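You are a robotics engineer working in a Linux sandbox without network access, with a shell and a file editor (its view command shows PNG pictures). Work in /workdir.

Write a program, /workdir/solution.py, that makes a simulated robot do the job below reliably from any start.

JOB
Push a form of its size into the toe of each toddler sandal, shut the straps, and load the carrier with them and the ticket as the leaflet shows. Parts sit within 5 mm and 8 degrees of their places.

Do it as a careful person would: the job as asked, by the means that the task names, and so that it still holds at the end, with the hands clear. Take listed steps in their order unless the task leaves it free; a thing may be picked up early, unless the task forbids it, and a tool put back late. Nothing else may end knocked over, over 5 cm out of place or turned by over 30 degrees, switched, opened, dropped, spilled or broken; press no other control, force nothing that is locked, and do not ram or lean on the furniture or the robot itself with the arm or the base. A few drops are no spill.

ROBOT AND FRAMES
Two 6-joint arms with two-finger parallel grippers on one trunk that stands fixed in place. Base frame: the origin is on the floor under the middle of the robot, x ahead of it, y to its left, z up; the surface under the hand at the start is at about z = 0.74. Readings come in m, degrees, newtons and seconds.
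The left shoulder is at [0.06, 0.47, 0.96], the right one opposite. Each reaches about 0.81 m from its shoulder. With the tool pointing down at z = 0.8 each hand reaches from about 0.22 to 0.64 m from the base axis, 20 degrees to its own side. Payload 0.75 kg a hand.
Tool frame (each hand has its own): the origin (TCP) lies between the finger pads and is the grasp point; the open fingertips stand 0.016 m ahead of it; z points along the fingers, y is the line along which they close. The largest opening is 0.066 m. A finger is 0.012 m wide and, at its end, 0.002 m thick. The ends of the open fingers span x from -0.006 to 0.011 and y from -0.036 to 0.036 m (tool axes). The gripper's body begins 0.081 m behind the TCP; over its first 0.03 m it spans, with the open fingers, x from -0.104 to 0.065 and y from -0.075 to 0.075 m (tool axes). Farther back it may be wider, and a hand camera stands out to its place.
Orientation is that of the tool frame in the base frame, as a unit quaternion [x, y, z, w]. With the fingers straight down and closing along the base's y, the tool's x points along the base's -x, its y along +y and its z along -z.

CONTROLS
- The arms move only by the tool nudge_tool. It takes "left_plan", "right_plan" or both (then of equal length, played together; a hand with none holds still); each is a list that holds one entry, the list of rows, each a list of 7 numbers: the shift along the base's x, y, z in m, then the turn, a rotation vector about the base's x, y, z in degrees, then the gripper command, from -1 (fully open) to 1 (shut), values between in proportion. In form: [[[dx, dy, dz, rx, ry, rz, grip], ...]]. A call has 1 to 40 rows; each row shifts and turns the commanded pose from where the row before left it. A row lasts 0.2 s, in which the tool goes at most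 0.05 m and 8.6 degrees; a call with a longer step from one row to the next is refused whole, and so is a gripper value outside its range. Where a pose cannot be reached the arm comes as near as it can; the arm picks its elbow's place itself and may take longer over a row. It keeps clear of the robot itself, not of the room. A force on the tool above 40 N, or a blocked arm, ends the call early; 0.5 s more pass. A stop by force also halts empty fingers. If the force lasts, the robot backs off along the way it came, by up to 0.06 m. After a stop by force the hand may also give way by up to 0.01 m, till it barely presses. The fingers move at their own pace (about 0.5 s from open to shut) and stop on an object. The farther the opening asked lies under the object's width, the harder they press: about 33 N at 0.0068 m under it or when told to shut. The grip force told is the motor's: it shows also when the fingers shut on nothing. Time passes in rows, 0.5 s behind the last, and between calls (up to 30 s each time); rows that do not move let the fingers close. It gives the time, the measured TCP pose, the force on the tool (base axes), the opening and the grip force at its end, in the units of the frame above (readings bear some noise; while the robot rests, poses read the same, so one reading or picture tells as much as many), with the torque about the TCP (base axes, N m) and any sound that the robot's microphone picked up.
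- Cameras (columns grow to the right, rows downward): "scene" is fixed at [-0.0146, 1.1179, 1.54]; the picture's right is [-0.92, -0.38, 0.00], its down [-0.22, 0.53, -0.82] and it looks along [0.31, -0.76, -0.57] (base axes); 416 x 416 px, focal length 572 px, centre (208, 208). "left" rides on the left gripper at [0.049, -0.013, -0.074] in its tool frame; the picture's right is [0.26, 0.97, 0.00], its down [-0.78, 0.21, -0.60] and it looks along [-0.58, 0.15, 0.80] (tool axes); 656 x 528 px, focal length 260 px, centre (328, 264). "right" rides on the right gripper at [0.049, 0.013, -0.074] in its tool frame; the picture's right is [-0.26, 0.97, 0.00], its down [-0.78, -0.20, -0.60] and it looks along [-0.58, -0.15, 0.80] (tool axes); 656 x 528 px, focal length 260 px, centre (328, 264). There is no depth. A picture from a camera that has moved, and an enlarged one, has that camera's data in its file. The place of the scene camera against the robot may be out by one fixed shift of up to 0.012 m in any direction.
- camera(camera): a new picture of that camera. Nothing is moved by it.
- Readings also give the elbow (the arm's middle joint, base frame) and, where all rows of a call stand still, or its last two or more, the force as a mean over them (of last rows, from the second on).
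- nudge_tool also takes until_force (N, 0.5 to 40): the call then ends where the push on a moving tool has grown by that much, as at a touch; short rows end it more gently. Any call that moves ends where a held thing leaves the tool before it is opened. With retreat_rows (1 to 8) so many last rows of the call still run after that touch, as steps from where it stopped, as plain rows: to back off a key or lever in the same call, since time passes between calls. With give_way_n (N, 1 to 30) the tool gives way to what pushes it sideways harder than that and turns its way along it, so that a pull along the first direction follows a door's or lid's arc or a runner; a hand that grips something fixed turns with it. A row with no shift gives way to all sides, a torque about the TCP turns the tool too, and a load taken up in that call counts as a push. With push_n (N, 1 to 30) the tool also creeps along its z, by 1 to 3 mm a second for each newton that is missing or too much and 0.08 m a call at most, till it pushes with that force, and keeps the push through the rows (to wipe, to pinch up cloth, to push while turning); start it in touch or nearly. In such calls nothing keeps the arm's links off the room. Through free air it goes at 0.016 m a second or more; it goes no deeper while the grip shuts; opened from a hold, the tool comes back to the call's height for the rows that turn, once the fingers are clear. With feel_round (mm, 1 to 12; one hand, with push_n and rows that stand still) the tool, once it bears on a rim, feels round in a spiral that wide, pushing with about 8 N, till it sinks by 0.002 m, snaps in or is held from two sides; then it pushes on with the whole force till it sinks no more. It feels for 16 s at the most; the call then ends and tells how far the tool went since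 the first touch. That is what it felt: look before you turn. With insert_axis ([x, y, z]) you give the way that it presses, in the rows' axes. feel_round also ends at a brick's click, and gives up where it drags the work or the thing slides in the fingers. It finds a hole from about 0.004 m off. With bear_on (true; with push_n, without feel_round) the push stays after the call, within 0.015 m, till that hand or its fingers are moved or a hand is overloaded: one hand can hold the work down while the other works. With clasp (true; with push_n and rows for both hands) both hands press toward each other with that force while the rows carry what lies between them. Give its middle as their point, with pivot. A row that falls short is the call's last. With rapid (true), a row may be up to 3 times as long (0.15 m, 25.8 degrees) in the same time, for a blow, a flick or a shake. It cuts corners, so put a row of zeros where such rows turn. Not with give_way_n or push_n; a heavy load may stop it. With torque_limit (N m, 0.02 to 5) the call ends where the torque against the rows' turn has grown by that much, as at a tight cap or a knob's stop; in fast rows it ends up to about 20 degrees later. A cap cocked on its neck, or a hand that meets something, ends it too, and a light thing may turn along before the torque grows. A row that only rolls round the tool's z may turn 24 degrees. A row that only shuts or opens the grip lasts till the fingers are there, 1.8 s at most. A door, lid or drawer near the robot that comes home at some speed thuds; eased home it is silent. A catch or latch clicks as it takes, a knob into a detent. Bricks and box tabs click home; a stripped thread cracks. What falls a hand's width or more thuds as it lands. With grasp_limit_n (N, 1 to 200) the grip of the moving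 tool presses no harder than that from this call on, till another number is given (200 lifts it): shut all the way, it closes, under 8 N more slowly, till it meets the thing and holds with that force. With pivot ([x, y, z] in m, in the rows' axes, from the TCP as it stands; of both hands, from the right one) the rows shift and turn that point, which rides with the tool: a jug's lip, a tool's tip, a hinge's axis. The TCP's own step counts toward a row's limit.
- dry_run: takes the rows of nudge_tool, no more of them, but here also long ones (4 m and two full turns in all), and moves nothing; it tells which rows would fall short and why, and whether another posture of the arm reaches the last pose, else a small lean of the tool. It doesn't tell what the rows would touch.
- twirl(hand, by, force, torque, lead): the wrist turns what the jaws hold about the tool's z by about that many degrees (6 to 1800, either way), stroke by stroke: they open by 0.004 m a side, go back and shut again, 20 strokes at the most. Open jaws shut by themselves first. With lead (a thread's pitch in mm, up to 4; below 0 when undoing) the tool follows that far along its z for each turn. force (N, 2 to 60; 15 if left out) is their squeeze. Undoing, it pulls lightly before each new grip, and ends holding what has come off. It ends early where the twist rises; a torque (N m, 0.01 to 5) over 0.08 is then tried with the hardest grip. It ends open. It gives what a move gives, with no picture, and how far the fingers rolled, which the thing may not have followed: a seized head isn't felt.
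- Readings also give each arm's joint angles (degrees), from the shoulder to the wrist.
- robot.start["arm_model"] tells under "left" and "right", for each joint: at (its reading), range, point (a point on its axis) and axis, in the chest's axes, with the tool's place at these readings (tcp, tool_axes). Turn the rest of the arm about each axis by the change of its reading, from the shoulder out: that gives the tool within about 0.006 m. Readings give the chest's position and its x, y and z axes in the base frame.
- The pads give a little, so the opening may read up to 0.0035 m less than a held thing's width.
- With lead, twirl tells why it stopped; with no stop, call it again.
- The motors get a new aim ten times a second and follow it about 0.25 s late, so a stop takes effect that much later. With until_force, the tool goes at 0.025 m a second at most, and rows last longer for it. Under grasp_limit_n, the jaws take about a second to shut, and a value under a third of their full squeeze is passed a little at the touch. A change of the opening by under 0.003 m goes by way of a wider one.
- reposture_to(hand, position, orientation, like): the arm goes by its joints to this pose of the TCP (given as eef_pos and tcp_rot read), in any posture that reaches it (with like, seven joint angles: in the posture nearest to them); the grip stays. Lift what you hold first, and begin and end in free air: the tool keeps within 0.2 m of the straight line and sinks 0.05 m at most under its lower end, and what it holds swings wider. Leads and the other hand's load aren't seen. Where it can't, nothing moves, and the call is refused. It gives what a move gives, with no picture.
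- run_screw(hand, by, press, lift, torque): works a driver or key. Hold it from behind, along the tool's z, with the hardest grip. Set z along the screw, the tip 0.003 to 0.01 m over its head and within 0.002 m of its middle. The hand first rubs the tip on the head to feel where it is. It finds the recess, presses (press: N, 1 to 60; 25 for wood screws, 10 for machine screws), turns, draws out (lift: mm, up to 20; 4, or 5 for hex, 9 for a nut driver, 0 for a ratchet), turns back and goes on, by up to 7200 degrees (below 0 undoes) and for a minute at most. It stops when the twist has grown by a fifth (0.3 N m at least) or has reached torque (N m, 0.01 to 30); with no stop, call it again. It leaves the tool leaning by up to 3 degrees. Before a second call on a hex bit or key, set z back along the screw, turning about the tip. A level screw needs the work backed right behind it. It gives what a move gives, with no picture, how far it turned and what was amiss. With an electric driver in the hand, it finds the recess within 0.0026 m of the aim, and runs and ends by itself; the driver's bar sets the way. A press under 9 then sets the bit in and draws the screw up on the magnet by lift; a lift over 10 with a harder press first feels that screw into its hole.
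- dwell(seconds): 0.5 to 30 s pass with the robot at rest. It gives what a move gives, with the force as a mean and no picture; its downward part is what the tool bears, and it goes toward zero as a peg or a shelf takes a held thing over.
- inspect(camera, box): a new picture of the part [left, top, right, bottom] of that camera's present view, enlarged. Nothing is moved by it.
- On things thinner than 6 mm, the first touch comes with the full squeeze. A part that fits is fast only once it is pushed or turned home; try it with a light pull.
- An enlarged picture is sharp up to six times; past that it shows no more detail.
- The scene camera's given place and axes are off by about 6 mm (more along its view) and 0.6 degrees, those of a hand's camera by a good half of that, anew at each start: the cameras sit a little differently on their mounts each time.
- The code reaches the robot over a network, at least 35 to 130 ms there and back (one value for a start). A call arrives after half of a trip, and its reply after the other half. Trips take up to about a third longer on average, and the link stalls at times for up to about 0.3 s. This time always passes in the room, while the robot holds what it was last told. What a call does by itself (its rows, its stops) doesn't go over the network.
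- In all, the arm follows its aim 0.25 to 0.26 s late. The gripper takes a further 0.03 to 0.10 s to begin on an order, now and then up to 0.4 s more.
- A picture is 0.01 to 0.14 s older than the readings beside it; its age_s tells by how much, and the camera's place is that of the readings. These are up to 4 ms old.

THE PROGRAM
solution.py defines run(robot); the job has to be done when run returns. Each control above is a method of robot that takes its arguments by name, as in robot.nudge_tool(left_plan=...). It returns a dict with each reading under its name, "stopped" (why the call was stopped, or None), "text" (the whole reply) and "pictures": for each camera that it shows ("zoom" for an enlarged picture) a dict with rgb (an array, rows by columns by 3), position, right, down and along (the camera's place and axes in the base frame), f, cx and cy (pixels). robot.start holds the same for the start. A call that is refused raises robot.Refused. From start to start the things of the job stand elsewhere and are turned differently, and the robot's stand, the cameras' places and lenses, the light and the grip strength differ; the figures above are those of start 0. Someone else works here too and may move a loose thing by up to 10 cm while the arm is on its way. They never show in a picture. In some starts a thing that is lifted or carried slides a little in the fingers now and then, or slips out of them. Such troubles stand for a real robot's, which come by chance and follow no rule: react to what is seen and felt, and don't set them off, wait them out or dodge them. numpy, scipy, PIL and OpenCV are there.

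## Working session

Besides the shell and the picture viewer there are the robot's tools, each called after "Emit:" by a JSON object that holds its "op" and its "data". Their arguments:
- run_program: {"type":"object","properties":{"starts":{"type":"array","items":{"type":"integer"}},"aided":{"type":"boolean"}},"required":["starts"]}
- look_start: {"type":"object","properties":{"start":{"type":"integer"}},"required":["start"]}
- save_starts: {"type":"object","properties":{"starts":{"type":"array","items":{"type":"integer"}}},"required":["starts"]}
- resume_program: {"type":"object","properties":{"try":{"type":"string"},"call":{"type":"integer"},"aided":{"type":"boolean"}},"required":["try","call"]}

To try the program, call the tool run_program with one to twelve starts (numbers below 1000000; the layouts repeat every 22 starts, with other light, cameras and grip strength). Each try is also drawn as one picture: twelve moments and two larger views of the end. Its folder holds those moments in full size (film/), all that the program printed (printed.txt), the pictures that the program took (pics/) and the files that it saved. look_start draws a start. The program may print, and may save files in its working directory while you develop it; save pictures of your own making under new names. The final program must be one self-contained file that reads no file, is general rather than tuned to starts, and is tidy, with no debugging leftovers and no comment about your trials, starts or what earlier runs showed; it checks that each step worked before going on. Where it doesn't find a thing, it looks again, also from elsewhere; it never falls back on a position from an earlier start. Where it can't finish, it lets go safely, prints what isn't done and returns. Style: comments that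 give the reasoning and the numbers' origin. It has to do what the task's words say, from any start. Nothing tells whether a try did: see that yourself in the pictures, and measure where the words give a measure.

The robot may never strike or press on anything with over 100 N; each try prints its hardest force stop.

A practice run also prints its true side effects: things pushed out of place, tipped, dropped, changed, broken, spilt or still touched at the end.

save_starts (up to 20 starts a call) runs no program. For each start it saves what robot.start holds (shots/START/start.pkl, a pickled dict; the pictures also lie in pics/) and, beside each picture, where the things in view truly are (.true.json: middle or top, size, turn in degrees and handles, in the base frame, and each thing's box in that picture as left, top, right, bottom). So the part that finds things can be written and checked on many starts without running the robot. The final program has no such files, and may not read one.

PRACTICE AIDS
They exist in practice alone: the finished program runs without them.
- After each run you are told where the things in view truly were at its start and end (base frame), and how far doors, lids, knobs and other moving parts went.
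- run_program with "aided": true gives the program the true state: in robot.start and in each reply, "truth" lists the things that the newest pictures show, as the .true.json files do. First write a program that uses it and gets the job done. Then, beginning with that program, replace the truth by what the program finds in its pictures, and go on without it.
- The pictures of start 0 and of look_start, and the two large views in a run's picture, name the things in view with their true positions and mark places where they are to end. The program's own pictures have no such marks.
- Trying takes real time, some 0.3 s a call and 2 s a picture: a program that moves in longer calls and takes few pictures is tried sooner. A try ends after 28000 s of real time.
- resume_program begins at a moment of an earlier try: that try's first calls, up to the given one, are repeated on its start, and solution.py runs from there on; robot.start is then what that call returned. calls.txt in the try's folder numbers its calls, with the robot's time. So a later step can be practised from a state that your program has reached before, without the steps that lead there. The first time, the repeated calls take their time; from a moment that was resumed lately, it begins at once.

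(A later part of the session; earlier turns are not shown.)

```bash
cd /workdir; cat src/p7_plan.py
```

```text
# ---------------------------------------------------------------- planning

# Choices are made by cost: 1 is about a 20 degree tilt of the hand, a joint at the end of its range, or 3.5 mm of room.
STOP_COST = 3           # of putting a thing down on the way, to take it up anew
SLIP_COST = 11          # of lifting a form high by its sloping walls
CLEAR_HEIGHT = 0.125    # above the table: over the open straps, which are the tallest things
CARRYING_HEIGHT = 0.014
# The fingers go down behind a form nearly shut. Wider apart (size 24), they cradle its rounded rear and centre it.
ENTRY_OPENING, CRADLE_OPENING = 0.004, 0.024
FORM_ATTITUDES = [(roll * DEG, pitch * DEG) for roll in (16, 9, 0, -7, 22) for pitch in (9, 0, 18, -7)]


def risk(room):
    """The cost of passing something this closely; the hand's scatter is about a millimetre."""
    return 10 * np.exp(-np.maximum(room, -0.01) / (1.5 * MM))


def strain(arm, ways):
    """For each row of poses, a cost for coming near the ends of the working range; infinite beyond them."""
    margin = arm.margin(ways).min(axis=-1)
    return np.where(margin > 0.5 * DEG, np.exp(-margin / (4 * DEG)), np.inf)


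def approach(T):
    """The way out from a hold: up till the tips are free, then back along the fingers, so that the camera sees the thing."""
    return np.stack([T, raised(T, 0.012), raised(T, 0.025), backed(raised(T, 0.025), 0.04)], axis=-3)


def way_out(solid, T, obstacles, axes, rise):
    """Climb from T in small steps, each time stepping aside (along `axes`) to where there is most room.

    Returns the poses and the least room on the way. Backward, it is the way in.
    """
    sidesteps = np.array(list(itertools.product((0, -2, 2, -4, -6), (0, -1, 1), [3.0]))) * MM
    penalty = 0.12 * np.linalg.norm(sidesteps[:, :2], axis=1)
    way, least = [T], solid.room(T, obstacles, 0.012)
    while way[-1][2, 3] < T[2, 3] + rise and least > -2 * MM:
        options = np.repeat(way[-1][None], len(sidesteps), axis=0)
        options[:, :3, 3] += sidesteps @ axes.T
        room = solid.room(options, obstacles, 0.008)
        best = np.argmax(room - penalty)
        way.append(options[best])
        least = min(least, room[best])
    return way, least


def first_touch(solid, T, direction, beads):
    """The pose at which the solid first touches the beads, coming along the direction through T."""
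    line = np.array([shifted(T, step * np.asarray(direction)) for step in np.arange(-0.03, 0.02, 0.5 * MM)])
    return line[np.argmin(np.maximum(solid.room(line, beads, 0.003), 0))]


def spread_out(poses, points):
    """Where the points lie, seen from above, with each of the poses."""
    return points @ poses[:, :2, :3].transpose(0, 2, 1) + poses[:, None, :2, 3]


def within(corners, points, margin):
    """Whether the points lie in the convex hull of the corners, seen from above and widened by the margin."""
    edges = ConvexHull(corners[:, :2]).equations
    return np.all(points[..., :2] @ edges[:, :2].T + edges[:, 2] < margin, axis=-1)


def slants(headings, leans, sides):
    """Hand orientations (from angles in degrees) with their costs."""
    return [(pointing(heading * DEG, lean * DEG, side * DEG), abs(lean - 10) / 50 + abs(side) / 40)
            for heading, lean, side in itertools.product(headings, leans, sides)]


def tip_ways(pose, points, orientations):
    """For each of the (orientation, cost), the poses that lead the fingertips along points of the frame `pose`, and the costs."""
    hands = np.array([tips_at(np.zeros(3), R) for R, _ in orientations])
    return pose @ np.array([frame(point) for point in points]) @ hands[:, None], [cost for _, cost in orientations]


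class Planner:
    """Chooses arms, holds and ways, from where the things are believed to be."""

    def __init__(self, arms):
        self.arms, self.carrier, self.stand, self.ticket = arms, Carrier(), Stand(), Ticket()
        self.sandals = [Sandal(*key) for key in Carrier.pockets]
        self.forms = [Form(sandal.size) for sandal in self.sandals]
        self.load = []                  # what rides on the carrier
        self.leaflet_foot = np.inf
        self.floor = None               # points where things have stood: between them there is surely table

    @property
    def things(self):
        return [thing for thing in [self.carrier, self.stand, self.ticket, *self.sandals, *self.forms] if thing.pose is not None]

    def obstacles(self, *without, near=None):
        found = np.vstack([np.zeros((0, 4))] + [thing.beads for thing in self.things if thing not in without])
        return found if near is None else found[np.linalg.norm(found[:, :3] - near[:3, 3], axis=1) < 0.3]

    def forms_for(self, sandal):
        return [form for form in self.forms if form.size == sandal.size and form.pose is not None]

    def support(self, points):
        """The height of the table or the plate under the points."""
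        local = (points[..., :2] - self.carrier.pose[:2, 3]) @ self.carrier.pose[:2, :2]
        return TABLE + PLATE_TOP * np.all(np.abs(local) < PLATE_HALF, axis=-1)

    def laid(self, form):
        """An upright form as it comes to rest where it is: as low as it can, with part of its rim perhaps on the plate."""
        pose, rim = flat(*form.pose[:2, 3], yaw_of(form.pose)), form.rim
        heights = self.support(apply(pose, rim)) - TABLE
        z, along, across = linprog((1, -5 * MM, 0), -np.c_[np.ones(len(rim)), rim[:, :2]], -heights, bounds=(None, None)).x
        return form.at(pose @ frame((0, 0, z), rot(1, -np.arcsin(along)) @ rot(0, np.arcsin(across))))

    def move_carrier(self, pose):
        motion = pose @ inv(self.carrier.pose)
        for thing in [self.carrier] + self.load:
            thing.pose = motion @ thing.pose

    @contextlib.contextmanager
    def supposing(self):
        """Try out changes to the things, and undo them afterward."""
        before, load = [(thing, dict(vars(thing))) for thing in self.things], list(self.load)
        try:
            yield
        finally:
            self.load = load
            for thing, state in before:
                thing.__dict__ = state

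    # -- getting about

    def past_leaflet(self, solid, poses):
        """How far the solid sticks out beyond a plane that leans back by 25 degrees, in front of the leaflet."""
        normal = np.array([1, 0, -np.tan(25 * DEG)])
        levels = normal @ np.asarray(poses)[..., :3, :]
        return (levels[..., :3] @ solid.corners.T).max(axis=-1) + levels[..., 3] - normal @ (self.leaflet_foot, 0, TABLE)

    def overhead(self, arm, solid, T, height):
        """Poses from T up to where the solid is `height` above the table, then back from the leaflet."""
        up = raised(T, max(TABLE + height - solid.lowest(T), 0))
        inward = unit((arm.shoulder - up[:3, 3]) * (1, 1, 0))
        up = next((U for U in (shifted(up, inward * step) for step in (0, 0.01, 0.025, 0.05)) if arm.margin(U) > 0), up)
        return [up, shifted(up, (-max(self.past_leaflet(solid, up) + 0.015, 0), 0, 0))]

    def route(self, arm, solid, start, goal, obstacles, least_height, clearance):
        """Joint angles up, across and down to the goal, no higher than it takes to pass everything; None if there is no way."""
        for height in np.arange(least_height, 0.3, 0.012):
            out, back = (self.overhead(arm, solid, T, height) for T in (start, goal))
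            try:
                legs = arm.straight_path(start, out, 0.015), arm.straight_path(goal, [goal] + back, 0.015)
            except Failed:
                continue
            across = arm.joint_path(legs[0][-1], legs[1][-1])
            poses = np.array([arm.tool_pose(q) for q in across])
            # A blend of joint angles rises or dips on the way; where the arm allows, that is evened out.
            even, heights = poses.copy(), solid.lowest(poses)
            even[:, 2, 3] += np.linspace(heights[0], heights[-1], len(poses)) - heights
            if arm.margin(even).min() > 0:
                across, poses = list(arm.solve(even)), even
            if (solid.lowest(poses).min() > TABLE + least_height - 0.007 and self.past_leaflet(solid, poses).max() < 0.005
                    and solid.room(poses, obstacles).min() > clearance):
                return legs[0] + across + legs[1][-2::-1]
        return None

    def carrying_route(self, arm, thing, hold, goal):
        """The route on which a slip would do least harm.

        What falls under 3 cm stays upright. So the thing is turned and brought near while it is low over free
        table, and only then lifted over what is in the way.
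        """
        solid, obstacles = hand(arm.opening).joined(thing.solid, inv(hold)), self.obstacles(thing)

        def leg(start, end):
            return self.route(arm, solid, start, end, obstacles, CARRYING_HEIGHT, 0.012)

        def harm(path):
            poses = [arm.tool_pose(q) for q in path]
            motion = [np.dot(gap(*pair), (1, 0.3)) for pair in zip(poses, poses[1:])]
            return motion @ np.interp(solid.lowest(poses[1:]) - TABLE, (0.03, 0.06), (0.15, 1))

        here, there = arm.goal @ inv(hold), goal @ inv(hold)
        places = here[:2, 3] + box(np.arange(-0.3, 0.31, 0.03), np.arange(-0.6, 0.61, 0.03), [0])[:, :2]
        halts = np.array([flat(*place, yaw_of(there), TABLE + CARRYING_HEIGHT) for place in places[within(self.floor, places, 0)]]) @ hold
        halts = halts[arm.margin(halts) > 2 * DEG]
        detours = np.linalg.norm(halts[:, None, :2, 3] - [arm.goal[:2, 3], goal[:2, 3]], axis=-1)
        halts, detours = (array[solid.room(halts, obstacles) > 0.014] for array in (halts, detours))
        chosen = {index for weights in [(0.2, 1), (1, 1), (1, 0.2)] for index in np.argsort(detours @ weights)[:4]}
        legs = [(leg(arm.goal, halts[index]), leg(halts[index], goal)) for index in chosen]
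        return min(filter(None, [leg(arm.goal, goal)] + [first + last for first, last in legs if first and last]), key=harm, default=None)

    def viewpoints(self, arm, target, distance, headings=range(-180, 180, 15)):
        """Reachable tool poses, high above the things, whose camera sees the target well clear of the fingers.

        Returns the poses and the lines of sight.
        """
        mount, solid = arm.camera_mount(), hand(FULL_OPENING)
        turns = np.array([R for R, _ in slants(headings, range(-45, 31, 10), range(-30, 31, 10))])
        sights = turns @ mount[:3, :3] @ unit(np.array([0, -0.4, 1]))
        poses = np.array([frame(target - distance * sight - R @ mount[:3, 3], R) for R, sight in zip(turns, sights)])
        usable = ((arm.margin(poses) > 3 * DEG) & (solid.lowest(poses) > TABLE + CLEAR_HEIGHT)
                  & (self.past_leaflet(solid, poses) < -0.015))
        return poses[usable], sights[usable]

    # -- carrying things

    def reach_costs(self, thing, poses):
        """The cost of each arm (second last axis) and hold (last axis) with the thing at the poses, were it alone."""
        holds = poses[..., None, :, :] @ thing.holds
        ways = np.stack([holds, raised(holds, 0.07), approach(holds)[..., -1, :, :]], axis=-3)
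        tips = TIP_EDGE @ np.swapaxes(holds[..., :3, :3], -1, -2) + holds[..., None, :3, 3]
        clear = (BODY.lowest(holds) > TABLE + 8 * MM) & np.all(tips[..., 2] > self.support(tips), axis=-1)
        return np.stack([np.where(clear, strain(arm, ways), np.inf) for arm in self.arms], axis=-2) + thing.hold_costs / 2

    def accesses(self, thing, pose, wanted=True):
        """For each arm and hold, the cost of taking the thing up from this pose or putting it down there."""
        costs = np.where(wanted, self.reach_costs(thing, pose), np.inf)
        usable = np.isfinite(costs).any(axis=0)
        obstacles = np.vstack([self.obstacles(thing, near=pose), thing.at(pose).beads])
        room = hand(thing.approach_opening).room(approach(pose @ thing.holds[usable]), obstacles, 0.012).min(axis=1, initial=1)
        costs[:, usable] += np.where(room > 1.5 * MM, risk(room), np.inf)
        return costs

    def stops(self, thing):
        """Free places to put a thing down on the way, and the room round them."""
        poses = np.array([flat(x, y, yaw * DEG) for x in np.arange(0.24, 0.7, 0.025) for y in np.arange(-0.55, 0.56, 0.025)
                          for yaw in range(0, 360, 30)]) @ frame(-thing.middle * (1, 1, 0))
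        feet = spread_out(poses, thing.solid.corners[ConvexHull(thing.solid.corners[:, :2]).vertices])
        poses = poses[within(self.floor, feet, 0.01).all(axis=1) & (feet[..., 0].max(axis=1) < self.leaflet_foot - 0.02)]
        on_plate = self.support(poses[:, :3, 3]) > TABLE
        poses, on_top = poses[~on_plate], raised(poses[on_plate], PLATE_TOP)
        # For a sandal, the carrier's top may be the only free place that both arms reach.
        on_top = on_top[self.stands_level(thing, on_top)] if isinstance(thing, Sandal) else self.props(thing)
        others = np.vstack([self.obstacles(thing, self.carrier)[::3], self.carrier.holder_beads])
        room = np.r_[thing.solid.room(poses, self.obstacles(thing)[::3], 0.04), thing.solid.room(on_top, others, 0.04)]
        return np.r_[poses, on_top][room > 0.012], room[room > 0.012]

    def props(self, form):
        """Poses in which a form leans with its nose on the edge of the plate; its widest place is then 6 mm off the table."""
        edge = 12 * MM * form.scale
        leant = frame((0, 0, PLATE_TOP), rot(1, -np.arcsin(PLATE_TOP / (edge + FORM_FOOT * form.scale * MM)))) @ frame((-edge, 0, 0))
        return np.array([self.carrier.pose @ frame(R=rot(2, k * np.pi / 2)) @ frame((-PLATE_HALF[k % 2], along, 0)) @ leant
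                         for k in range(4) for along in np.linspace(-1, 1, 25) * (PLATE_HALF[1 - k % 2] - 0.04)])

    def stands_level(self, sandal, poses):
        """Whether the plate between the pockets bears the sole for 20 mm on all sides of its middle."""
        sole = box(np.linspace(-70, 70, 21), np.linspace(-28, 28, 7), [0]) * sandal.scale * MM
        points = spread_out(inv(self.carrier.pose) @ poses, sole)
        borne = np.all(np.abs(points) < PLATE_HALF - 0.005, axis=-1)
        for other in self.sandals:
            borne &= ~within(apply(Carrier.pockets[other.size, other.foot], other.parts[0][::2]), points, 0.006)
        reaches = np.where(borne[..., None], sole[:, :2] @ rounded(0, 330, 12, 2).T, 0)
        return reaches.max(axis=1).min(axis=1) > 0.02

    def transfer(self, thing, goals):
        """How to bring the thing to its use, given what each arm and hold costs there.

        Returns the cost, the arm and the hold to take it with, and where to put it down on the way (or None).
        """
        picks = self.accesses(thing, thing.pose)
        cost, choice, stop = (picks + goals).min(), picks + goals, None
        if cost > picks.min() + goals.min() + STOP_COST:
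            stops, room = self.stops(thing)
            extra = STOP_COST + thing.haul_cost * np.linalg.norm(stops[:, :3, 3] - thing.pose[:3, 3], axis=1) + (0.04 - room) / 0.03
            there = self.reach_costs(thing, stops)
            least = (picks + there).min(axis=(1, 2)) + (there + goals).min(axis=(1, 2)) + extra
            for k in np.argsort(least)[:200]:
                if least[k] > cost - 0.2:
                    break
                there = self.accesses(thing, stops[k], np.isfinite(picks) | np.isfinite(goals))
                total = (picks + there).min() + (there + goals).min() + extra[k]
                if total < cost:
                    cost, choice, stop = total, picks + there, stops[k]
        arm, index = np.unravel_index(choice.argmin(), choice.shape)
        return cost, self.arms[arm], thing.holds[index], stop

    def insertion(self, arm, form, sandal, hold, limit=15):
        """The cheapest way to bring a held form into the mouth of the toe: (cost, tool poses from the release upward).

        The fingers have to pass between the heel wall's posts and the open strap, which takes the hand
        rolled away from the strap or leaning well back. The form is let go 3 mm above the footbed.
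        """
        best = limit, None
        solid = hand(form.width + 2 * MM).joined(form.solid, inv(hold))
        obstacles = self.obstacles(form, near=sandal.pose)
        for roll, pitch in FORM_ATTITUDES:
            R = rot(1, pitch) @ rot(0, -sandal.foot * roll)
            height = FOOTBED * sandal.scale * MM + 3 * MM - solid.lowest(frame(R=R) @ hold)
            releases = np.array([sandal.pose @ frame(((nose - FORM_HALF_LENGTH) * sandal.scale * MM, y * MM, height), R) @ hold
                                 for nose in (34, 37, 40, 43) for y in (0, -1.5, 1.5)])
            if arm.margin(releases[0]) < 0 or BODY.lowest(releases[0]) < TABLE + PLATE_TOP + 5 * MM:
                continue
            room = solid.room(releases, obstacles, 0.006)
            fuss = abs(roll) / (20 * DEG) + abs(pitch) / (30 * DEG)
            if 2 * risk(room.max()) + fuss > best[0]:
                continue
            way, room = way_out(solid, releases[room.argmax()], obstacles, sandal.pose[:3, :3], 0.054)
            cost = 2 * risk(room) + fuss + strain(arm, way[::3] + [raised(way[-1], 0.02)])
            if cost < best[0]:
                best = cost, way
        return best if best[1] else (np.inf, None)

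    def insertions(self, form, sandal):
        """For each arm and hold, the cost of the insertion that it allows; those far above the best of their kind are left out."""
        costs = np.full((len(self.arms), len(form.holds)), np.inf)
        firm = np.array([form.is_firm(hold) for hold in form.holds])
        for index, k in itertools.product(np.argsort(form.hold_costs), range(len(self.arms))):
            limit = min(costs[:, firm == firm[index]].min() + STOP_COST + 1, 15)
            costs[k, index] = self.insertion(self.arms[k], form, sandal, form.holds[index], limit)[0]
        return costs + SLIP_COST * ~firm

    # -- strokes with the fingertips

    def stroke(self, ways, costs, openings, obstacles, onward=(0, 0, 0)):
        """The cheapest of the ways (rows of tool poses, with an opening for each): (cost, arm, poses).

        The arm must also be able to go `onward` from the last pose, and to lift off.
        """
        last = shifted(ways[:, -1:], onward)
        ends = np.concatenate([raised(ways[:, :1], 0.03), ways, last, raised(last, 0.06)], axis=1)
        costs = np.array([strain(arm, ends) for arm in self.arms]) + costs
        costs[:, BODY.lowest(ways).min(axis=1) < TABLE + PLATE_TOP + 5 * MM] = np.inf
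        openings, best = np.broadcast_to(openings, ways.shape[1]), (np.inf, None, None)
        for index in np.argsort(costs.min(axis=0))[:80]:
            if costs[:, index].min() >= best[0]:
                break
            room = min(hand(opening).room(ways[index, openings == opening], obstacles, 0.012).min() for opening in set(openings))
            if (cost := costs[:, index].min() + risk(room)) < best[0]:
                best = cost, self.arms[costs[:, index].argmin()], ways[index]
        return best

    def form_stroke(self, sandal, form):
        """Down between the heel wall and the form (3 poses), a nudge (3), back to open wider (1), and on to home.

        There is only room to go down with the fingers leaning over the form. But so they would bear down on its
        lip and swing it round, so they lean the other way while they nudge it.
        """
        x, y, _ = apply(inv(sandal.pose) @ form.pose, mm(-FORM_HALF_LENGTH, 0, 0) * sandal.scale) / sandal.scale / MM
        x = min(x, -17)
        tips = mm((x - 3, y, 72), (x - 4, y, 53), (x - 6.5, y, 42), (x, y, 39), (x + 8, y, 37), (x + 20, y, 37),
                  (x + 15, y, 36), *np.linspace((x + 22, y / 2, 35), (6, 0, 35), 3)) * sandal.scale
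        ways, costs = [], []
        for turned, entry, lean, side in itertools.product((0, 1), range(-35, 16, 10), range(-15, 36, 10), range(-15, 16, 5)):
            # The finger is a wedge: its two edges slope by 21 and 11 degrees. Leans are taken from its middle line.
            leans = np.r_[[entry] * 3, np.array([0.6, 0.25]) * (entry - lean) + lean, [lean] * 5] + (-5 if turned else 5)
            turns = [rot(0, side * DEG) @ leaning(angle * DEG, turned) for angle in leans]
            ways.append([sandal.pose @ frame(tip - R @ TIP_EDGE[turned], R) for tip, R in zip(tips, turns)])
            costs.append(max(15 - lean, 0) / 10 + abs(lean - entry) / 80 + abs(side) / 10)
        openings = [ENTRY_OPENING] * 6 + [CRADLE_OPENING * sandal.scale] * 4
        costs += risk(hand(ENTRY_OPENING).room(np.array(ways)[:, 2], form.beads, 0.012))
        obstacles = np.vstack([sandal.beads, self.obstacles(form, sandal, near=sandal.pose)])
        obstacles[:len(sandal.body_beads), 3] -= 2 * MM     # a brush against the heel wall only shifts the sandal in its pocket
        return self.stroke(np.array(ways), costs, openings, obstacles)

    def strap_stroke(self, sandal):
        """Down outside the strap, then round its hinge with it, to just over its crown as it lies shut."""
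        arc = [HINGE + radius * np.array([np.cos(angle * DEG), np.sin(angle * DEG)])
               for angle, radius in [(52, 68), (70, 66), (90, 65), (110, 64), (125, 64)]]
        outside = 96 + 0.8 * max(sandal.strap - STRAP_OPEN, 0) / DEG
        line = np.array([(outside, 110), (outside, 74), *arc, (-6, 68)])
        tips = np.c_[np.full(len(line), np.mean(STRAP_EDGES)), line * (-sandal.foot, 1)] * sandal.scale * MM
        obstacles = np.vstack([self.obstacles(sandal, near=sandal.pose), sandal.beads[:len(sandal.body_beads)]])
        return self.stroke(*tip_ways(sandal.pose, tips, slants(range(0, 360, 30), range(-20, 51, 10), range(-30, 31, 10))), 0, obstacles)

    def carrier_stroke(self, shift):
        """Push the carrier at its end by a shift (in its own frame); two open fingers keep it from turning."""
        swept = np.array([self.carrier.pose @ frame(share * shift) @ inv(self.carrier.pose) for share in (0.5, 1)])
        others = self.obstacles(self.carrier, *self.load)
        if min(thing.solid.room(swept @ thing.pose, others).min() for thing in [self.carrier] + self.load) < 0.008:
            return np.inf, None, None
        edge = -shift / abs(shift[1]) * PLATE_HALF[1] + (0, 0, 0.005)       # in line with the carrier's middle
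        clear = mm(0, -np.sign(shift[1]), 0)
        tips = [edge + 22 * clear + (0, 0, z) for z in (0.09, 0.06, 0.035, 0.015, 0)] + [edge + 12 * clear]
        return self.stroke(*tip_ways(self.carrier.pose, tips, slants((-90, 90), range(-40, 46, 5), (-3, 0, 3))), FULL_OPENING,
                           self.obstacles(self.carrier), self.carrier.pose[:3, :3] @ (shift - 10 * clear))

    # -- where the carrier should stand

    def seating_cost(self, sandal):
        goals = self.accesses(sandal, self.carrier.place_of(sandal))
        return goals.min() + max(self.transfer(sandal, goals)[0] - 3 * STOP_COST, 0) if goals.min() < np.inf else np.inf

    def stuffing_cost(self, sandal):
        """The cost of all that is to be done to the sandal once it is in its pocket."""
        with self.supposing():
            sandal.pose = self.carrier.place_of(sandal)
            form = Form(sandal.size, sandal.pose @ frame(mm(-8, 0, FOOTBED * sandal.scale)))
            taking = min((self.accesses(other, other.pose).min() for other in self.forms_for(sandal)), default=0)
            return taking + self.insertions(form, sandal).min() + self.form_stroke(sandal, form)[0] + self.strap_stroke(sandal)[0]

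    def ticket_plan(self):
        """The cost, the arm, the hold and the ticket's pose in the holder; it may face either way."""
        picks = self.accesses(self.ticket, self.ticket.pose)
        places = [self.carrier.pose @ Carrier.slot @ turn for turn in (np.eye(4), HALF_TURN)]
        costs = np.array([picks + self.accesses(self.ticket, place) for place in places])
        place, arm, index = np.unravel_index(costs.argmin(), costs.shape)
        return costs.min(), self.arms[arm], self.ticket.holds[index], inv(self.carrier.pose) @ places[place]

    def best_shift(self, cost_of, easy):
        """How far to push the carrier along, if the next stage is not easy where it stands.

        Between the arms, the far side of the table is at the very end of their reach.
        """
        best, best_shift = cost_of(), None
        for length, slant, way in itertools.product((25, 50, 75, 100, 130), (0, -0.25, 0.25), (1, -1)) if best > easy else []:
            shift = mm(slant, way, 0) * length
            cost = 1 + 15 * length * MM + 2 * abs(slant)
            if cost + easy / 2 < best and (self.carrier.pose[:3, :3] @ shift)[0] < 0.008:       # not toward the leaflet
                cost += self.carrier_stroke(shift)[0]
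                with self.supposing():
                    self.move_carrier(self.carrier.pose @ frame(shift))
                    if cost + easy / 2 < best and (cost := cost + cost_of()) < best:
                        best, best_shift = cost, shift
        return best_shift
```

```bash
cd /workdir; cat src/p6_things.py
```

```text
# ---------------------------------------------------------------- room to move

# The hand behind the fingers (mm, tool axes), measured in pictures of one hand taken by the other:
# rail, camera, camera bracket, motor, wrist. Each is grown by 4 mm, since it swings more than the tips do.
HAND_BODY = [box((x0 - 4, x1 + 4), (-y - 4, y + 4), (4 - near, -4 - far)) * MM for x0, x1, y, near, far in [
    (-30, 22, 75, 68, 90), (22, 66, 25, 62, 100), (-120, -42, 25, 92, 145), (-42, 28, 32, 90, 200), (-45, 45, 45, 160, 245)]]
TIP_EDGE = mm((-4, 0, 16), (8, 0, 16))


class Solid:
    """A union of convex parts, kept as their face planes."""

    def __init__(self, parts=()):
        self.corners, self.faces = np.vstack([np.zeros((0, 3)), *parts]), []
        for part in parts:
            planes = ConvexHull(part).equations
            alike = np.triu(planes[:, :3] @ planes[:, :3].T > 0.997, 1).any(axis=0)
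            self.faces.append(planes[~alike].astype(np.float32))

    def joined(self, other, pose):
        both = Solid()
        both.corners = np.vstack([self.corners, apply(pose, other.corners)])
        both.faces = self.faces + [(planes @ inv(pose)).astype(np.float32) for planes in other.faces]
        return both

    def lowest(self, poses):
        poses = np.asarray(poses)
        return (poses[..., 2, :3] @ self.corners.T).min(axis=-1) + poses[..., 2, 3]

    def room(self, poses, beads, enough=0.03):
        """At each pose, the distance to the nearest of the beads (x, y, z, radius), up to `enough`."""
        shape, poses = np.shape(poses)[:-2], np.reshape(poses, (-1, 4, 4))
        room = np.full(len(poses), enough)
        low, high = self.corners.min(axis=0) - enough, self.corners.max(axis=0) + enough
        for first in range(0, len(poses), 50):
            some = poses[first:first + 50]
            local = ((beads[:, :3] - some[:, None, :3, 3]) @ some[:, :3, :3]).astype(np.float32)
            which, bead = np.nonzero(np.all((local > low) & (local < high), axis=-1))
            points = np.vstack([local[which, bead].T, np.ones(len(bead), np.float32)])
            distances = np.min([(planes @ points).max(axis=0) for planes in self.faces], axis=0)
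            np.minimum.at(room, first + which, distances - beads[bead, 3])
        return room.reshape(shape)


@functools.lru_cache(None)
def hand_solid(opening_mm):
    fingers = finger_parts(opening_mm * MM)
    return Solid([piece for finger in fingers for piece in (finger[:8], finger[4:])] + HAND_BODY)


def hand(opening):
    return hand_solid(round(opening / MM))


BODY = Solid(HAND_BODY)


def beads(line, radius, step):
    """Balls (x, y, z, radius) strung along a polyline."""
    points = resample(np.asarray(line, float), step, closed=False)
    return np.c_[points, np.full(len(points), radius)]


def ring(half_x, half_y, z):
    return [(x * half_x, y * half_y, z) for x, y in [(1, 1), (-1, 1), (-1, -1), (1, -1), (1, 1)]]


def tips_at(point, R):
    """The tool's pose with the lower corner of the fingertips' edge at the point; near upright, its middle."""
    share = np.clip(0.5 - 3 * R[2, 0], 0, 1)
    return frame(point - R @ (TIP_EDGE[0] + share * (TIP_EDGE[1] - TIP_EDGE[0])), R)


def leaning(lean, turned):
    """The tips swung toward +x by `lean`, with the hand's camera facing +x or, if `turned`, -x."""
    return pointing(np.pi, -lean) if turned else pointing(0, lean)


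def awkwardness(lean, turned):
    """A hand is best tilted some 20 degrees with its camera underneath: the long bracket is then out of the way."""
    return abs((-lean if turned else lean) - 20 * DEG) / (40 * DEG)


# ---------------------------------------------------------------- things

class Thing:
    """Something on the table: its outline, beads that fill it for clearances, and the holds it offers.

    A hold is a tool pose in the thing's frame. `colours` tests for the thing and for its background.
    `pale` and `deep` are points that look whitish and that do not; they tell its two ends apart.
    """
    name, pose, parts, own_beads, colours, pale, deep = "", None, (), None, None, None, None
    holds, hold_costs = None, None
    play = np.r_[3 * MM, 1 * MM, 3 * MM, 0.06, 0.15, 0.1]       # how it may shift and turn between the pads (tool axes)
    rest = 0.0      # the height of its origin above what it stands on
    stances = [np.eye(4)]       # the ways in which it may stand
    haul_cost = 1   # of carrying it a metre to a stop

    def offer(self, holds):
        """Of these (hold, cost), keep those in which the hand's body is well off the table."""
        self.holds, self.hold_costs = map(np.array, zip(*(entry for entry in holds if BODY.lowest(entry[0]) > 8 * MM)))

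    @property
    def beads(self):
        return np.c_[apply(self.pose, self.own_beads[:, :3]), self.own_beads[:, 3]]

    @property
    def outlines(self):
        """Sets of convex parts whose silhouettes show, each with the tests for the colours inside and outside."""
        return [(self.parts, self.colours)]

    @property
    def bulk(self):
        return self.parts

    @property
    def placed(self):
        return [apply(self.pose, part) for part in self.bulk]

    @property
    def middle(self):
        corners = np.vstack(self.parts)
        return (corners.min(axis=0) + corners.max(axis=0)) / 2

    @property
    def radius(self):
        return np.linalg.norm(np.vstack(self.bulk) - self.middle, axis=1).max()

    def solid(self):
        return Solid(self.bulk)

    def squeeze(self, hold):
        return self.grip_force

    def colours_in(self, views, points):
        return np.vstack([view.colours_at(apply(self.pose, points)) for view in views])

    def evidence(self, views):
        """What speaks for this pose besides the silhouette."""
        if self.pale is None:
            return 0
        pale, deep = (self.colours_in(views, points).min(axis=1) for points in (self.pale, self.deep))
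        return 0.4 * (pale.mean() - deep.mean()) if len(pale) and len(deep) else 0

    def at(self, pose):
        moved = copy.copy(self)
        moved.pose = pose
        return moved


WALL_PINCHES = [(2.62, 15), (1.7, 33)]     # places along COLLAR, and the angle at which the wall lies between the pads


class Sandal(Thing):
    approach_opening, grip_force, held_opening = 0.026, 200, (0.002, 0.009)
    play = np.r_[2 * MM, 1 * MM, 2 * MM, 0.02, 0.04, 0.06]

    def __init__(self, size, foot, pose=None):
        self.size, self.foot, self.pose, self.scale = size, foot, pose, SCALE[size]
        self.name = f"sandal {size} {'L' if foot > 0 else 'R'}"
        self.parts, self.strap = sandal_parts(size, foot), STRAP_OPEN
        self.form = None                            # the form in it, with its pose in the sandal's frame
        self.stuffed = self.latched = False         # whether its form is known to be home, and its strap to have caught
        self.colours = SANDAL_COLOUR[size], is_ground
        collar = COLLAR(np.linspace(-3, 3, 25))
        seam = at_height(collar * (1.113, 0.98, 1) + (4.1, 0, 0), 16.6)
        arch = rounded(0, 180, 25, 3.65, 2.2)
        lines = [beads(collar, 3, 4), beads([collar[0], seam[0]], 3, 3), beads([collar[-1], seam[-1]], 3, 3),
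                 beads((2 * collar + seam) / 3, 1.5, 7), beads((collar + 2 * seam) / 3, 1.5, 7),
                 beads([(-80, 0, 36), (-92, 0, 43)], 6, 5),                                     # pull tab
                 *[beads([(0, y, 19), (18, y, 19)], 2.5, 4) for y in (-35, 35)],                # hinge and catch
                 beads(np.c_[np.full(25, VAMP_EDGE + 1), arch * (34, 37.5) + (0, 13.6)], 1.7, 3)]
        self.pale = collar * self.scale * MM
        self.deep = np.vstack([box((-40, -20, 0), (-12, 12), [FOOTBED]), box((62, 68), (-12, 0, 12), [32])]) * self.scale * MM
        sole, toe = self.parts[:2]
        self.piping = [(self.pale[k:k + 3, None] + 3 * self.scale * MM * BALL).reshape(-1, 3) for k in range(0, 24, 2)]
        self.piping += strips(toe.reshape(-1, 13, 3), 2)
        self.body_beads = np.vstack([np.vstack(lines) * self.scale * MM,
                                     np.c_[np.vstack([sole[30:90], toe[:-13:2]]), np.zeros(132)]])
        # One finger inside the heel wall and one outside, 16 mm down from its edge: a thin wall between
        # flat pads can take the full squeeze, and neither strap nor toe is covered.
        # The pads' middle is 2 mm toward the camera. With the camera behind the heel, it sees more of the sandal.
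        holds = []
        for (place, heading), side, lean, turned in itertools.product(WALL_PINCHES, (1, -1), np.arange(-50, 51, 10) * DEG, (0, 1)):
            pinched = frame(COLLAR(-side * place) * self.scale * MM - mm(0, 0, 8), rot(2, side * heading * DEG) @ leaning(lean, turned))
            holds.append((pinched @ frame(mm(-2, 0, -7)), awkwardness(lean, turned) + 1.5 * (place < 2) + 2 * turned))
        self.offer(holds)

    @property
    def own_beads(self):
        line = strap_points(self.size, self.foot, self.strap, np.vstack([STRAP_LINE, STRAP_TAB]))
        return np.vstack([self.body_beads] + [beads(line + mm(x * self.scale, 0, 0), 1.5 * MM, 4 * MM) for x in (-9.5, 0, 9.5)])

    @property
    def form_home(self):
        """The pose of a form whose nose has met the end of the toe, measured in close-ups."""
        return self.pose @ frame(mm(40, 0, FOOTBED) * self.scale)

    @property
    def outlines(self):
        """The yellow pair's cream piping hardly shows against the table, but well against the inside."""
        return super().outlines + [(self.piping, (is_pale, is_deep))] * (self.size == 21)

    @property
    def bulk(self):
        return self.parts + strap_parts(self.size, self.foot, self.strap)

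    def strap_angle(self, views):
        """How far the strap is open, to about 6 degrees. In red light it is bright, but for a stripe along its outside."""
        line = resample(STRAP_LINE[2:], 3, closed=False)

        def score(angle):
            middle = strap_points(self.size, self.foot, angle, line)
            outward = np.cross(np.gradient(middle, axis=0), (self.foot, 0, 0))
            total = 0
            for view in views:
                outside = np.sum((apply(inv(self.pose), view.pose[:3, 3]) - middle) * outward, axis=1) > 0
                across = np.array([(-8.5, 8.5, -13.5, 0 if facing else 13.5) for facing in outside]) * self.scale * MM
                pixels = view.project(apply(self.pose, middle[:, None] + across[..., None] * (1, 0, 0)))
                seen = lookup(view.fingers, pixels.reshape(-1, 2)).reshape(-1, 4).max(axis=1) == 0
                total += np.nansum(sample(view.image, pixels)[seen, :, 0].clip(0.4, 0.8) @ (1, 1, -1, -1))
            return total

        return max(np.arange(0, 126, 2) * DEG, key=score)


class Form(Thing):
    colours, haul_cost = (is_black, is_not_black), 12

    def __init__(self, size, pose=None):
        self.size, self.pose, self.scale, self.name = size, pose, SCALE[size], f"form {size}"
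        shell = form_shell(size)
        self.parts, self.width = strips(shell, 2), 0.0516 * self.scale
        self.solid = Solid([shell.reshape(-1, 3)])
        self.rim = resample(np.r_[shell[:, 0], shell[::-1, -1]], 2 * MM, closed=False)
        self.stances = [self.pitched(angle * DEG) for angle in (0, 64, 195)]        # on its rim, its open rear, its back
        self.approach_opening = self.width + 0.013
        self.held_opening = 0.7 * self.width, self.width + 0.002
        self.pale = box((-34, -31, -28), (-3, 0, 3), [33]) * self.scale * MM        # the size label
        self.deep = box((22, 26, 30), (-4, 0, 4), [14]) * self.scale * MM
        self.own_beads = np.vstack([np.c_[self.solid.corners, np.zeros(len(self.solid.corners))], beads(shell[-1], 0, 2.5 * MM)])
        # Across the widest place. On the table the tips end just above the rim, on walls that slope by 27 degrees,
        # and friction alone keeps the form in. Propped up, it lets them reach past the rim, which is a firm hold.
        self.offer((tips_at(mm(-4 * self.scale, 0, z), leaning(lean, turned)), awkwardness(lean, turned))
                   for z, most in [(2, 45), (-4.5, 20)] for lean in np.arange(-45, most + 1, 5) * DEG for turned in (0, 1)
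                   if awkwardness(lean, turned) < 1.05)

    @property
    def outlines(self):
        return [(self.parts, (is_glossy_black, is_not_black)), ([FORM_LABEL * self.scale * MM], (is_pale, is_glossy_black))]

    def pitched(self, angle):
        """Its pose on the ground with the nose raised by the angle."""
        turn = frame(R=rot(1, -angle))
        return raised(turn, -self.solid.lowest(turn))

    @staticmethod
    def is_firm(hold):
        return apply(hold, TIP_EDGE)[:, 2].min() < 0

    def squeeze(self, hold):
        """On the sloping walls, a hard squeeze would shoot the form out of the fingers."""
        return 15 if self.is_firm(hold) else 8


class Ticket(Thing):
    """The origin is at the middle of the lower edge, x square to the card. Both faces are printed alike."""
    name, approach_opening, grip_force, held_opening = "ticket", FULL_OPENING, 12, (0.038, 0.056)
    parts, rest = [box((-1, 1), (-27, 27), (0, 75)) * MM], 0.0075      # in its stand
    own_beads = np.vstack([beads([(0, -26, z), (0, 26, z)], 1, 6) for z in np.linspace(1, 74, 12)]) * MM

    def __init__(self, pose=None):
        self.pose, self.colours = pose, (is_orange, is_not_orange)
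        # By the side edges: only so can the hand lie back toward its shoulder, which the far stand needs.
        self.offer((frame(mm(0, 0, z), pointing((face + skew) * DEG, lean * DEG)), (skew / 10) ** 2 + abs(lean - 40) / 40 + (z - 62) / 10)
                   for face in (0, 180) for skew in range(-30, 31, 5) for lean in range(10, 71, 5) for z in (62, 69))

    def evidence(self, views):
        """The blue stand shows under it."""
        colours = self.colours_in(views, box((-20, 0, 20), (-35, 35), [0]) * MM)
        return 1.2 * is_plate(colours).mean() - 0.6 if len(colours) else 0


class Stand(Thing):
    name = "ticket stand"
    colours = is_plate, is_table
    parts = [box((-25, 25), (-40, 40), (0, 8)) * MM, box((-9, 9), (-32, 32), (0, 24)) * MM]
    own_beads = np.vstack([beads(ring(25, 40, 8), 0, 7), beads(ring(9, 32, 24), 0, 7)]) * MM


SLOT_DEPTH = 0.016      # of the ticket's stand and of its holder


class Holder(Thing):
    """The white block on the carrier that takes the ticket; the origin is at the bottom of its slot."""
    name, colours, parts = "ticket holder", (is_grey, is_plate), [box((-9, 9), (-32, 32), (0, 16)) * MM]


class Carrier(Thing):
    name, colours = "carrier", (is_plate, is_table)
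    # Where the sandals' origins and the ticket's lower edge belong, measured in calibrated close-ups.
    pockets = {(24, 1): frame(mm(-12, 157.5, 7)), (24, -1): frame(mm(-12, 45.5, 7)),
               (21, 1): frame(mm(-20.2, -58, 7)), (21, -1): frame(mm(-20.2, -158.5, 7))}
    slot = frame(mm(90.1, -108.1, 12))
    parts = [np.vstack([at_height(plate_outline()[0][::2], z) for z in (0, PLATE_TOP)]), apply(slot, Holder.parts[0])]
    own_beads = np.vstack([beads(ring(108, 210, 12), 0, 7), beads(ring(9, 32, 16) + slot[:3, 3] / MM, 0, 5)]) * MM

    @property
    def holder_beads(self):
        return self.beads[self.own_beads[:, 2] > PLATE_TOP + MM]

    def place_of(self, sandal):
        return self.pose @ self.pockets[sandal.size, sandal.foot]


# ---------------------------------------------------------------- finding things

class Patch:
    """What a view shows round a point, redrawn as a map on the level plane through it."""

    def __init__(self, view, centre, cells, cell, hiding):
        self.eye, self.level, self.cell = view.pose[:3, 3], centre[2], cell
        self.size, self.corner = np.array([cells, cells]), centre[:2] - cells * cell / 2
        x, y = np.meshgrid(*(self.corner[:, None] + (np.arange(cells) + 0.5) * cell))
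        pixels = view.project(np.dstack([x, y, np.full_like(x, self.level)]))
        self.seen = lookup(view.fingers, pixels.reshape(-1, 2)).reshape(cells, cells) + covered(self, hiding) == 0
        self.colours = np.nan_to_num(sample(view.image, pixels))

    def project(self, points):
        rays = points - self.eye
        return (self.eye[:2] + rays[:, :2] * (self.level - self.eye[2]) / np.minimum(rays[:, 2:], -0.01) - self.corner) / self.cell


def search(views, guesses, slack, hiding=()):
    """Slide the silhouette of each guess (a thing at a pose; all about one place) over the views, by up to `slack`.

    Returns each guess's best (score, thing), the best first. A silhouette that is full of the thing's
    colour in all views, with none of it round about, scores 1.
    """
    first = guesses[0]
    cell, centre = first.radius / 30, apply(first.pose, first.middle)
    border = int(slack / cell) + 1
    patches = [Patch(view, centre, 90 + 2 * border, cell, hiding) for view in views]
    maps = [[(test(patch.colours) & patch.seen).astype(np.float32) for test in first.colours] for patch in patches]
    found = []
    for thing in guesses:
        scores, shown, parts = 0, 0, thing.placed
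        for patch, (own, ground) in zip(patches, maps):
            inside = covered(patch, parts)[border:-border, border:-border].astype(np.float32)
            around = cv2.dilate(inside, np.ones((11, 11), np.uint8)) - inside
            inside, around = inside / max(inside.sum(), 1), around / max(around.sum(), 1)
            scores += cv2.matchTemplate(own - ground / 2, inside, cv2.TM_CCORR) - cv2.matchTemplate(own, around, cv2.TM_CCORR)
            shown += np.sum(inside * patch.seen[border:-border, border:-border])
        _, score, _, at = cv2.minMaxLoc(scores / max(shown, 0.4))
        thing = thing.at(shifted(thing.pose, np.r_[np.subtract(at, border) * cell, 0]))
        found.append((score + thing.evidence(views), thing))
    return sorted(found, key=lambda entry: -entry[0])


def shown(view, thing):
    """The share of the thing that is in the picture and not behind the fingers."""
    return np.mean(lookup(view.fingers, view.project(thing.beads[:, :3])) == 0)


def blobs(view, thing):
    """Where on the table there are patches of the thing's colour that are about as large as it."""
    mask = (thing.colours[0](cv2.GaussianBlur(view.image, (0, 0), 1)) & (view.fingers == 0)).astype(np.uint8)
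    _, _, stats, centres = cv2.connectedComponentsWithStats(cv2.morphologyEx(mask, cv2.MORPH_CLOSE, np.ones((5, 5), np.uint8)))
    radius = thing.radius
    for area, place in zip(stats[1:, cv2.CC_STAT_AREA], view.on_plane(centres[1:], TABLE + thing.rest + thing.middle[2])):
        span = radius * view.focal / apply(inv(view.pose), place)[2]
        around = view.colours_at(at_height(place[:2] + (radius + 0.02) * rounded(0, 345, 24, 2), TABLE))
        # Only within the arms' reach, and not on the floor or on the robot's own platform.
        if (0.15 < area / span ** 2 < 5 and 0.2 < place[0] < 0.85 and abs(place[1]) < 0.7
                and np.sum(is_table(around) | is_plate(around)) > len(around) / 4):
            yield place[:2]


def refine(views, thing, freedom=ON_TABLE, about=None, hiding=()):
    """Fit the thing to the views, and score the fit by area and edges: (score, thing)."""
    pose, share, _ = fit_outline(views, thing, (9, 6, 4, 2), freedom, about, hiding)
    return search(views, [thing.at(pose)], 0, hiding)[0][0] + share / 2, thing.at(pose)


def identify(views, kinds, pose, turns=24):
    """Which of the kinds stands with its middle near the pose's origin, and how: the best few (score, thing)."""
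    guesses = [thing.at(pose @ frame(R=rot(2, 2 * np.pi * k / turns)) @ shifted(stance, -apply(stance, thing.middle) * (1, 1, 0)))
               for thing in kinds for stance in thing.stances for k in range(turns)]
    distinct = []
    for score, thing in search(views, guesses, 0.03):
        if score > 0.3 and all(thing.name != other.name or gap(thing.pose, other.pose)[1] > 40 * DEG for other in distinct):
            distinct.append(thing)
    return [refine(views, thing) for thing in distinct[:2 + 2 * len(kinds[0].stances)]]
```

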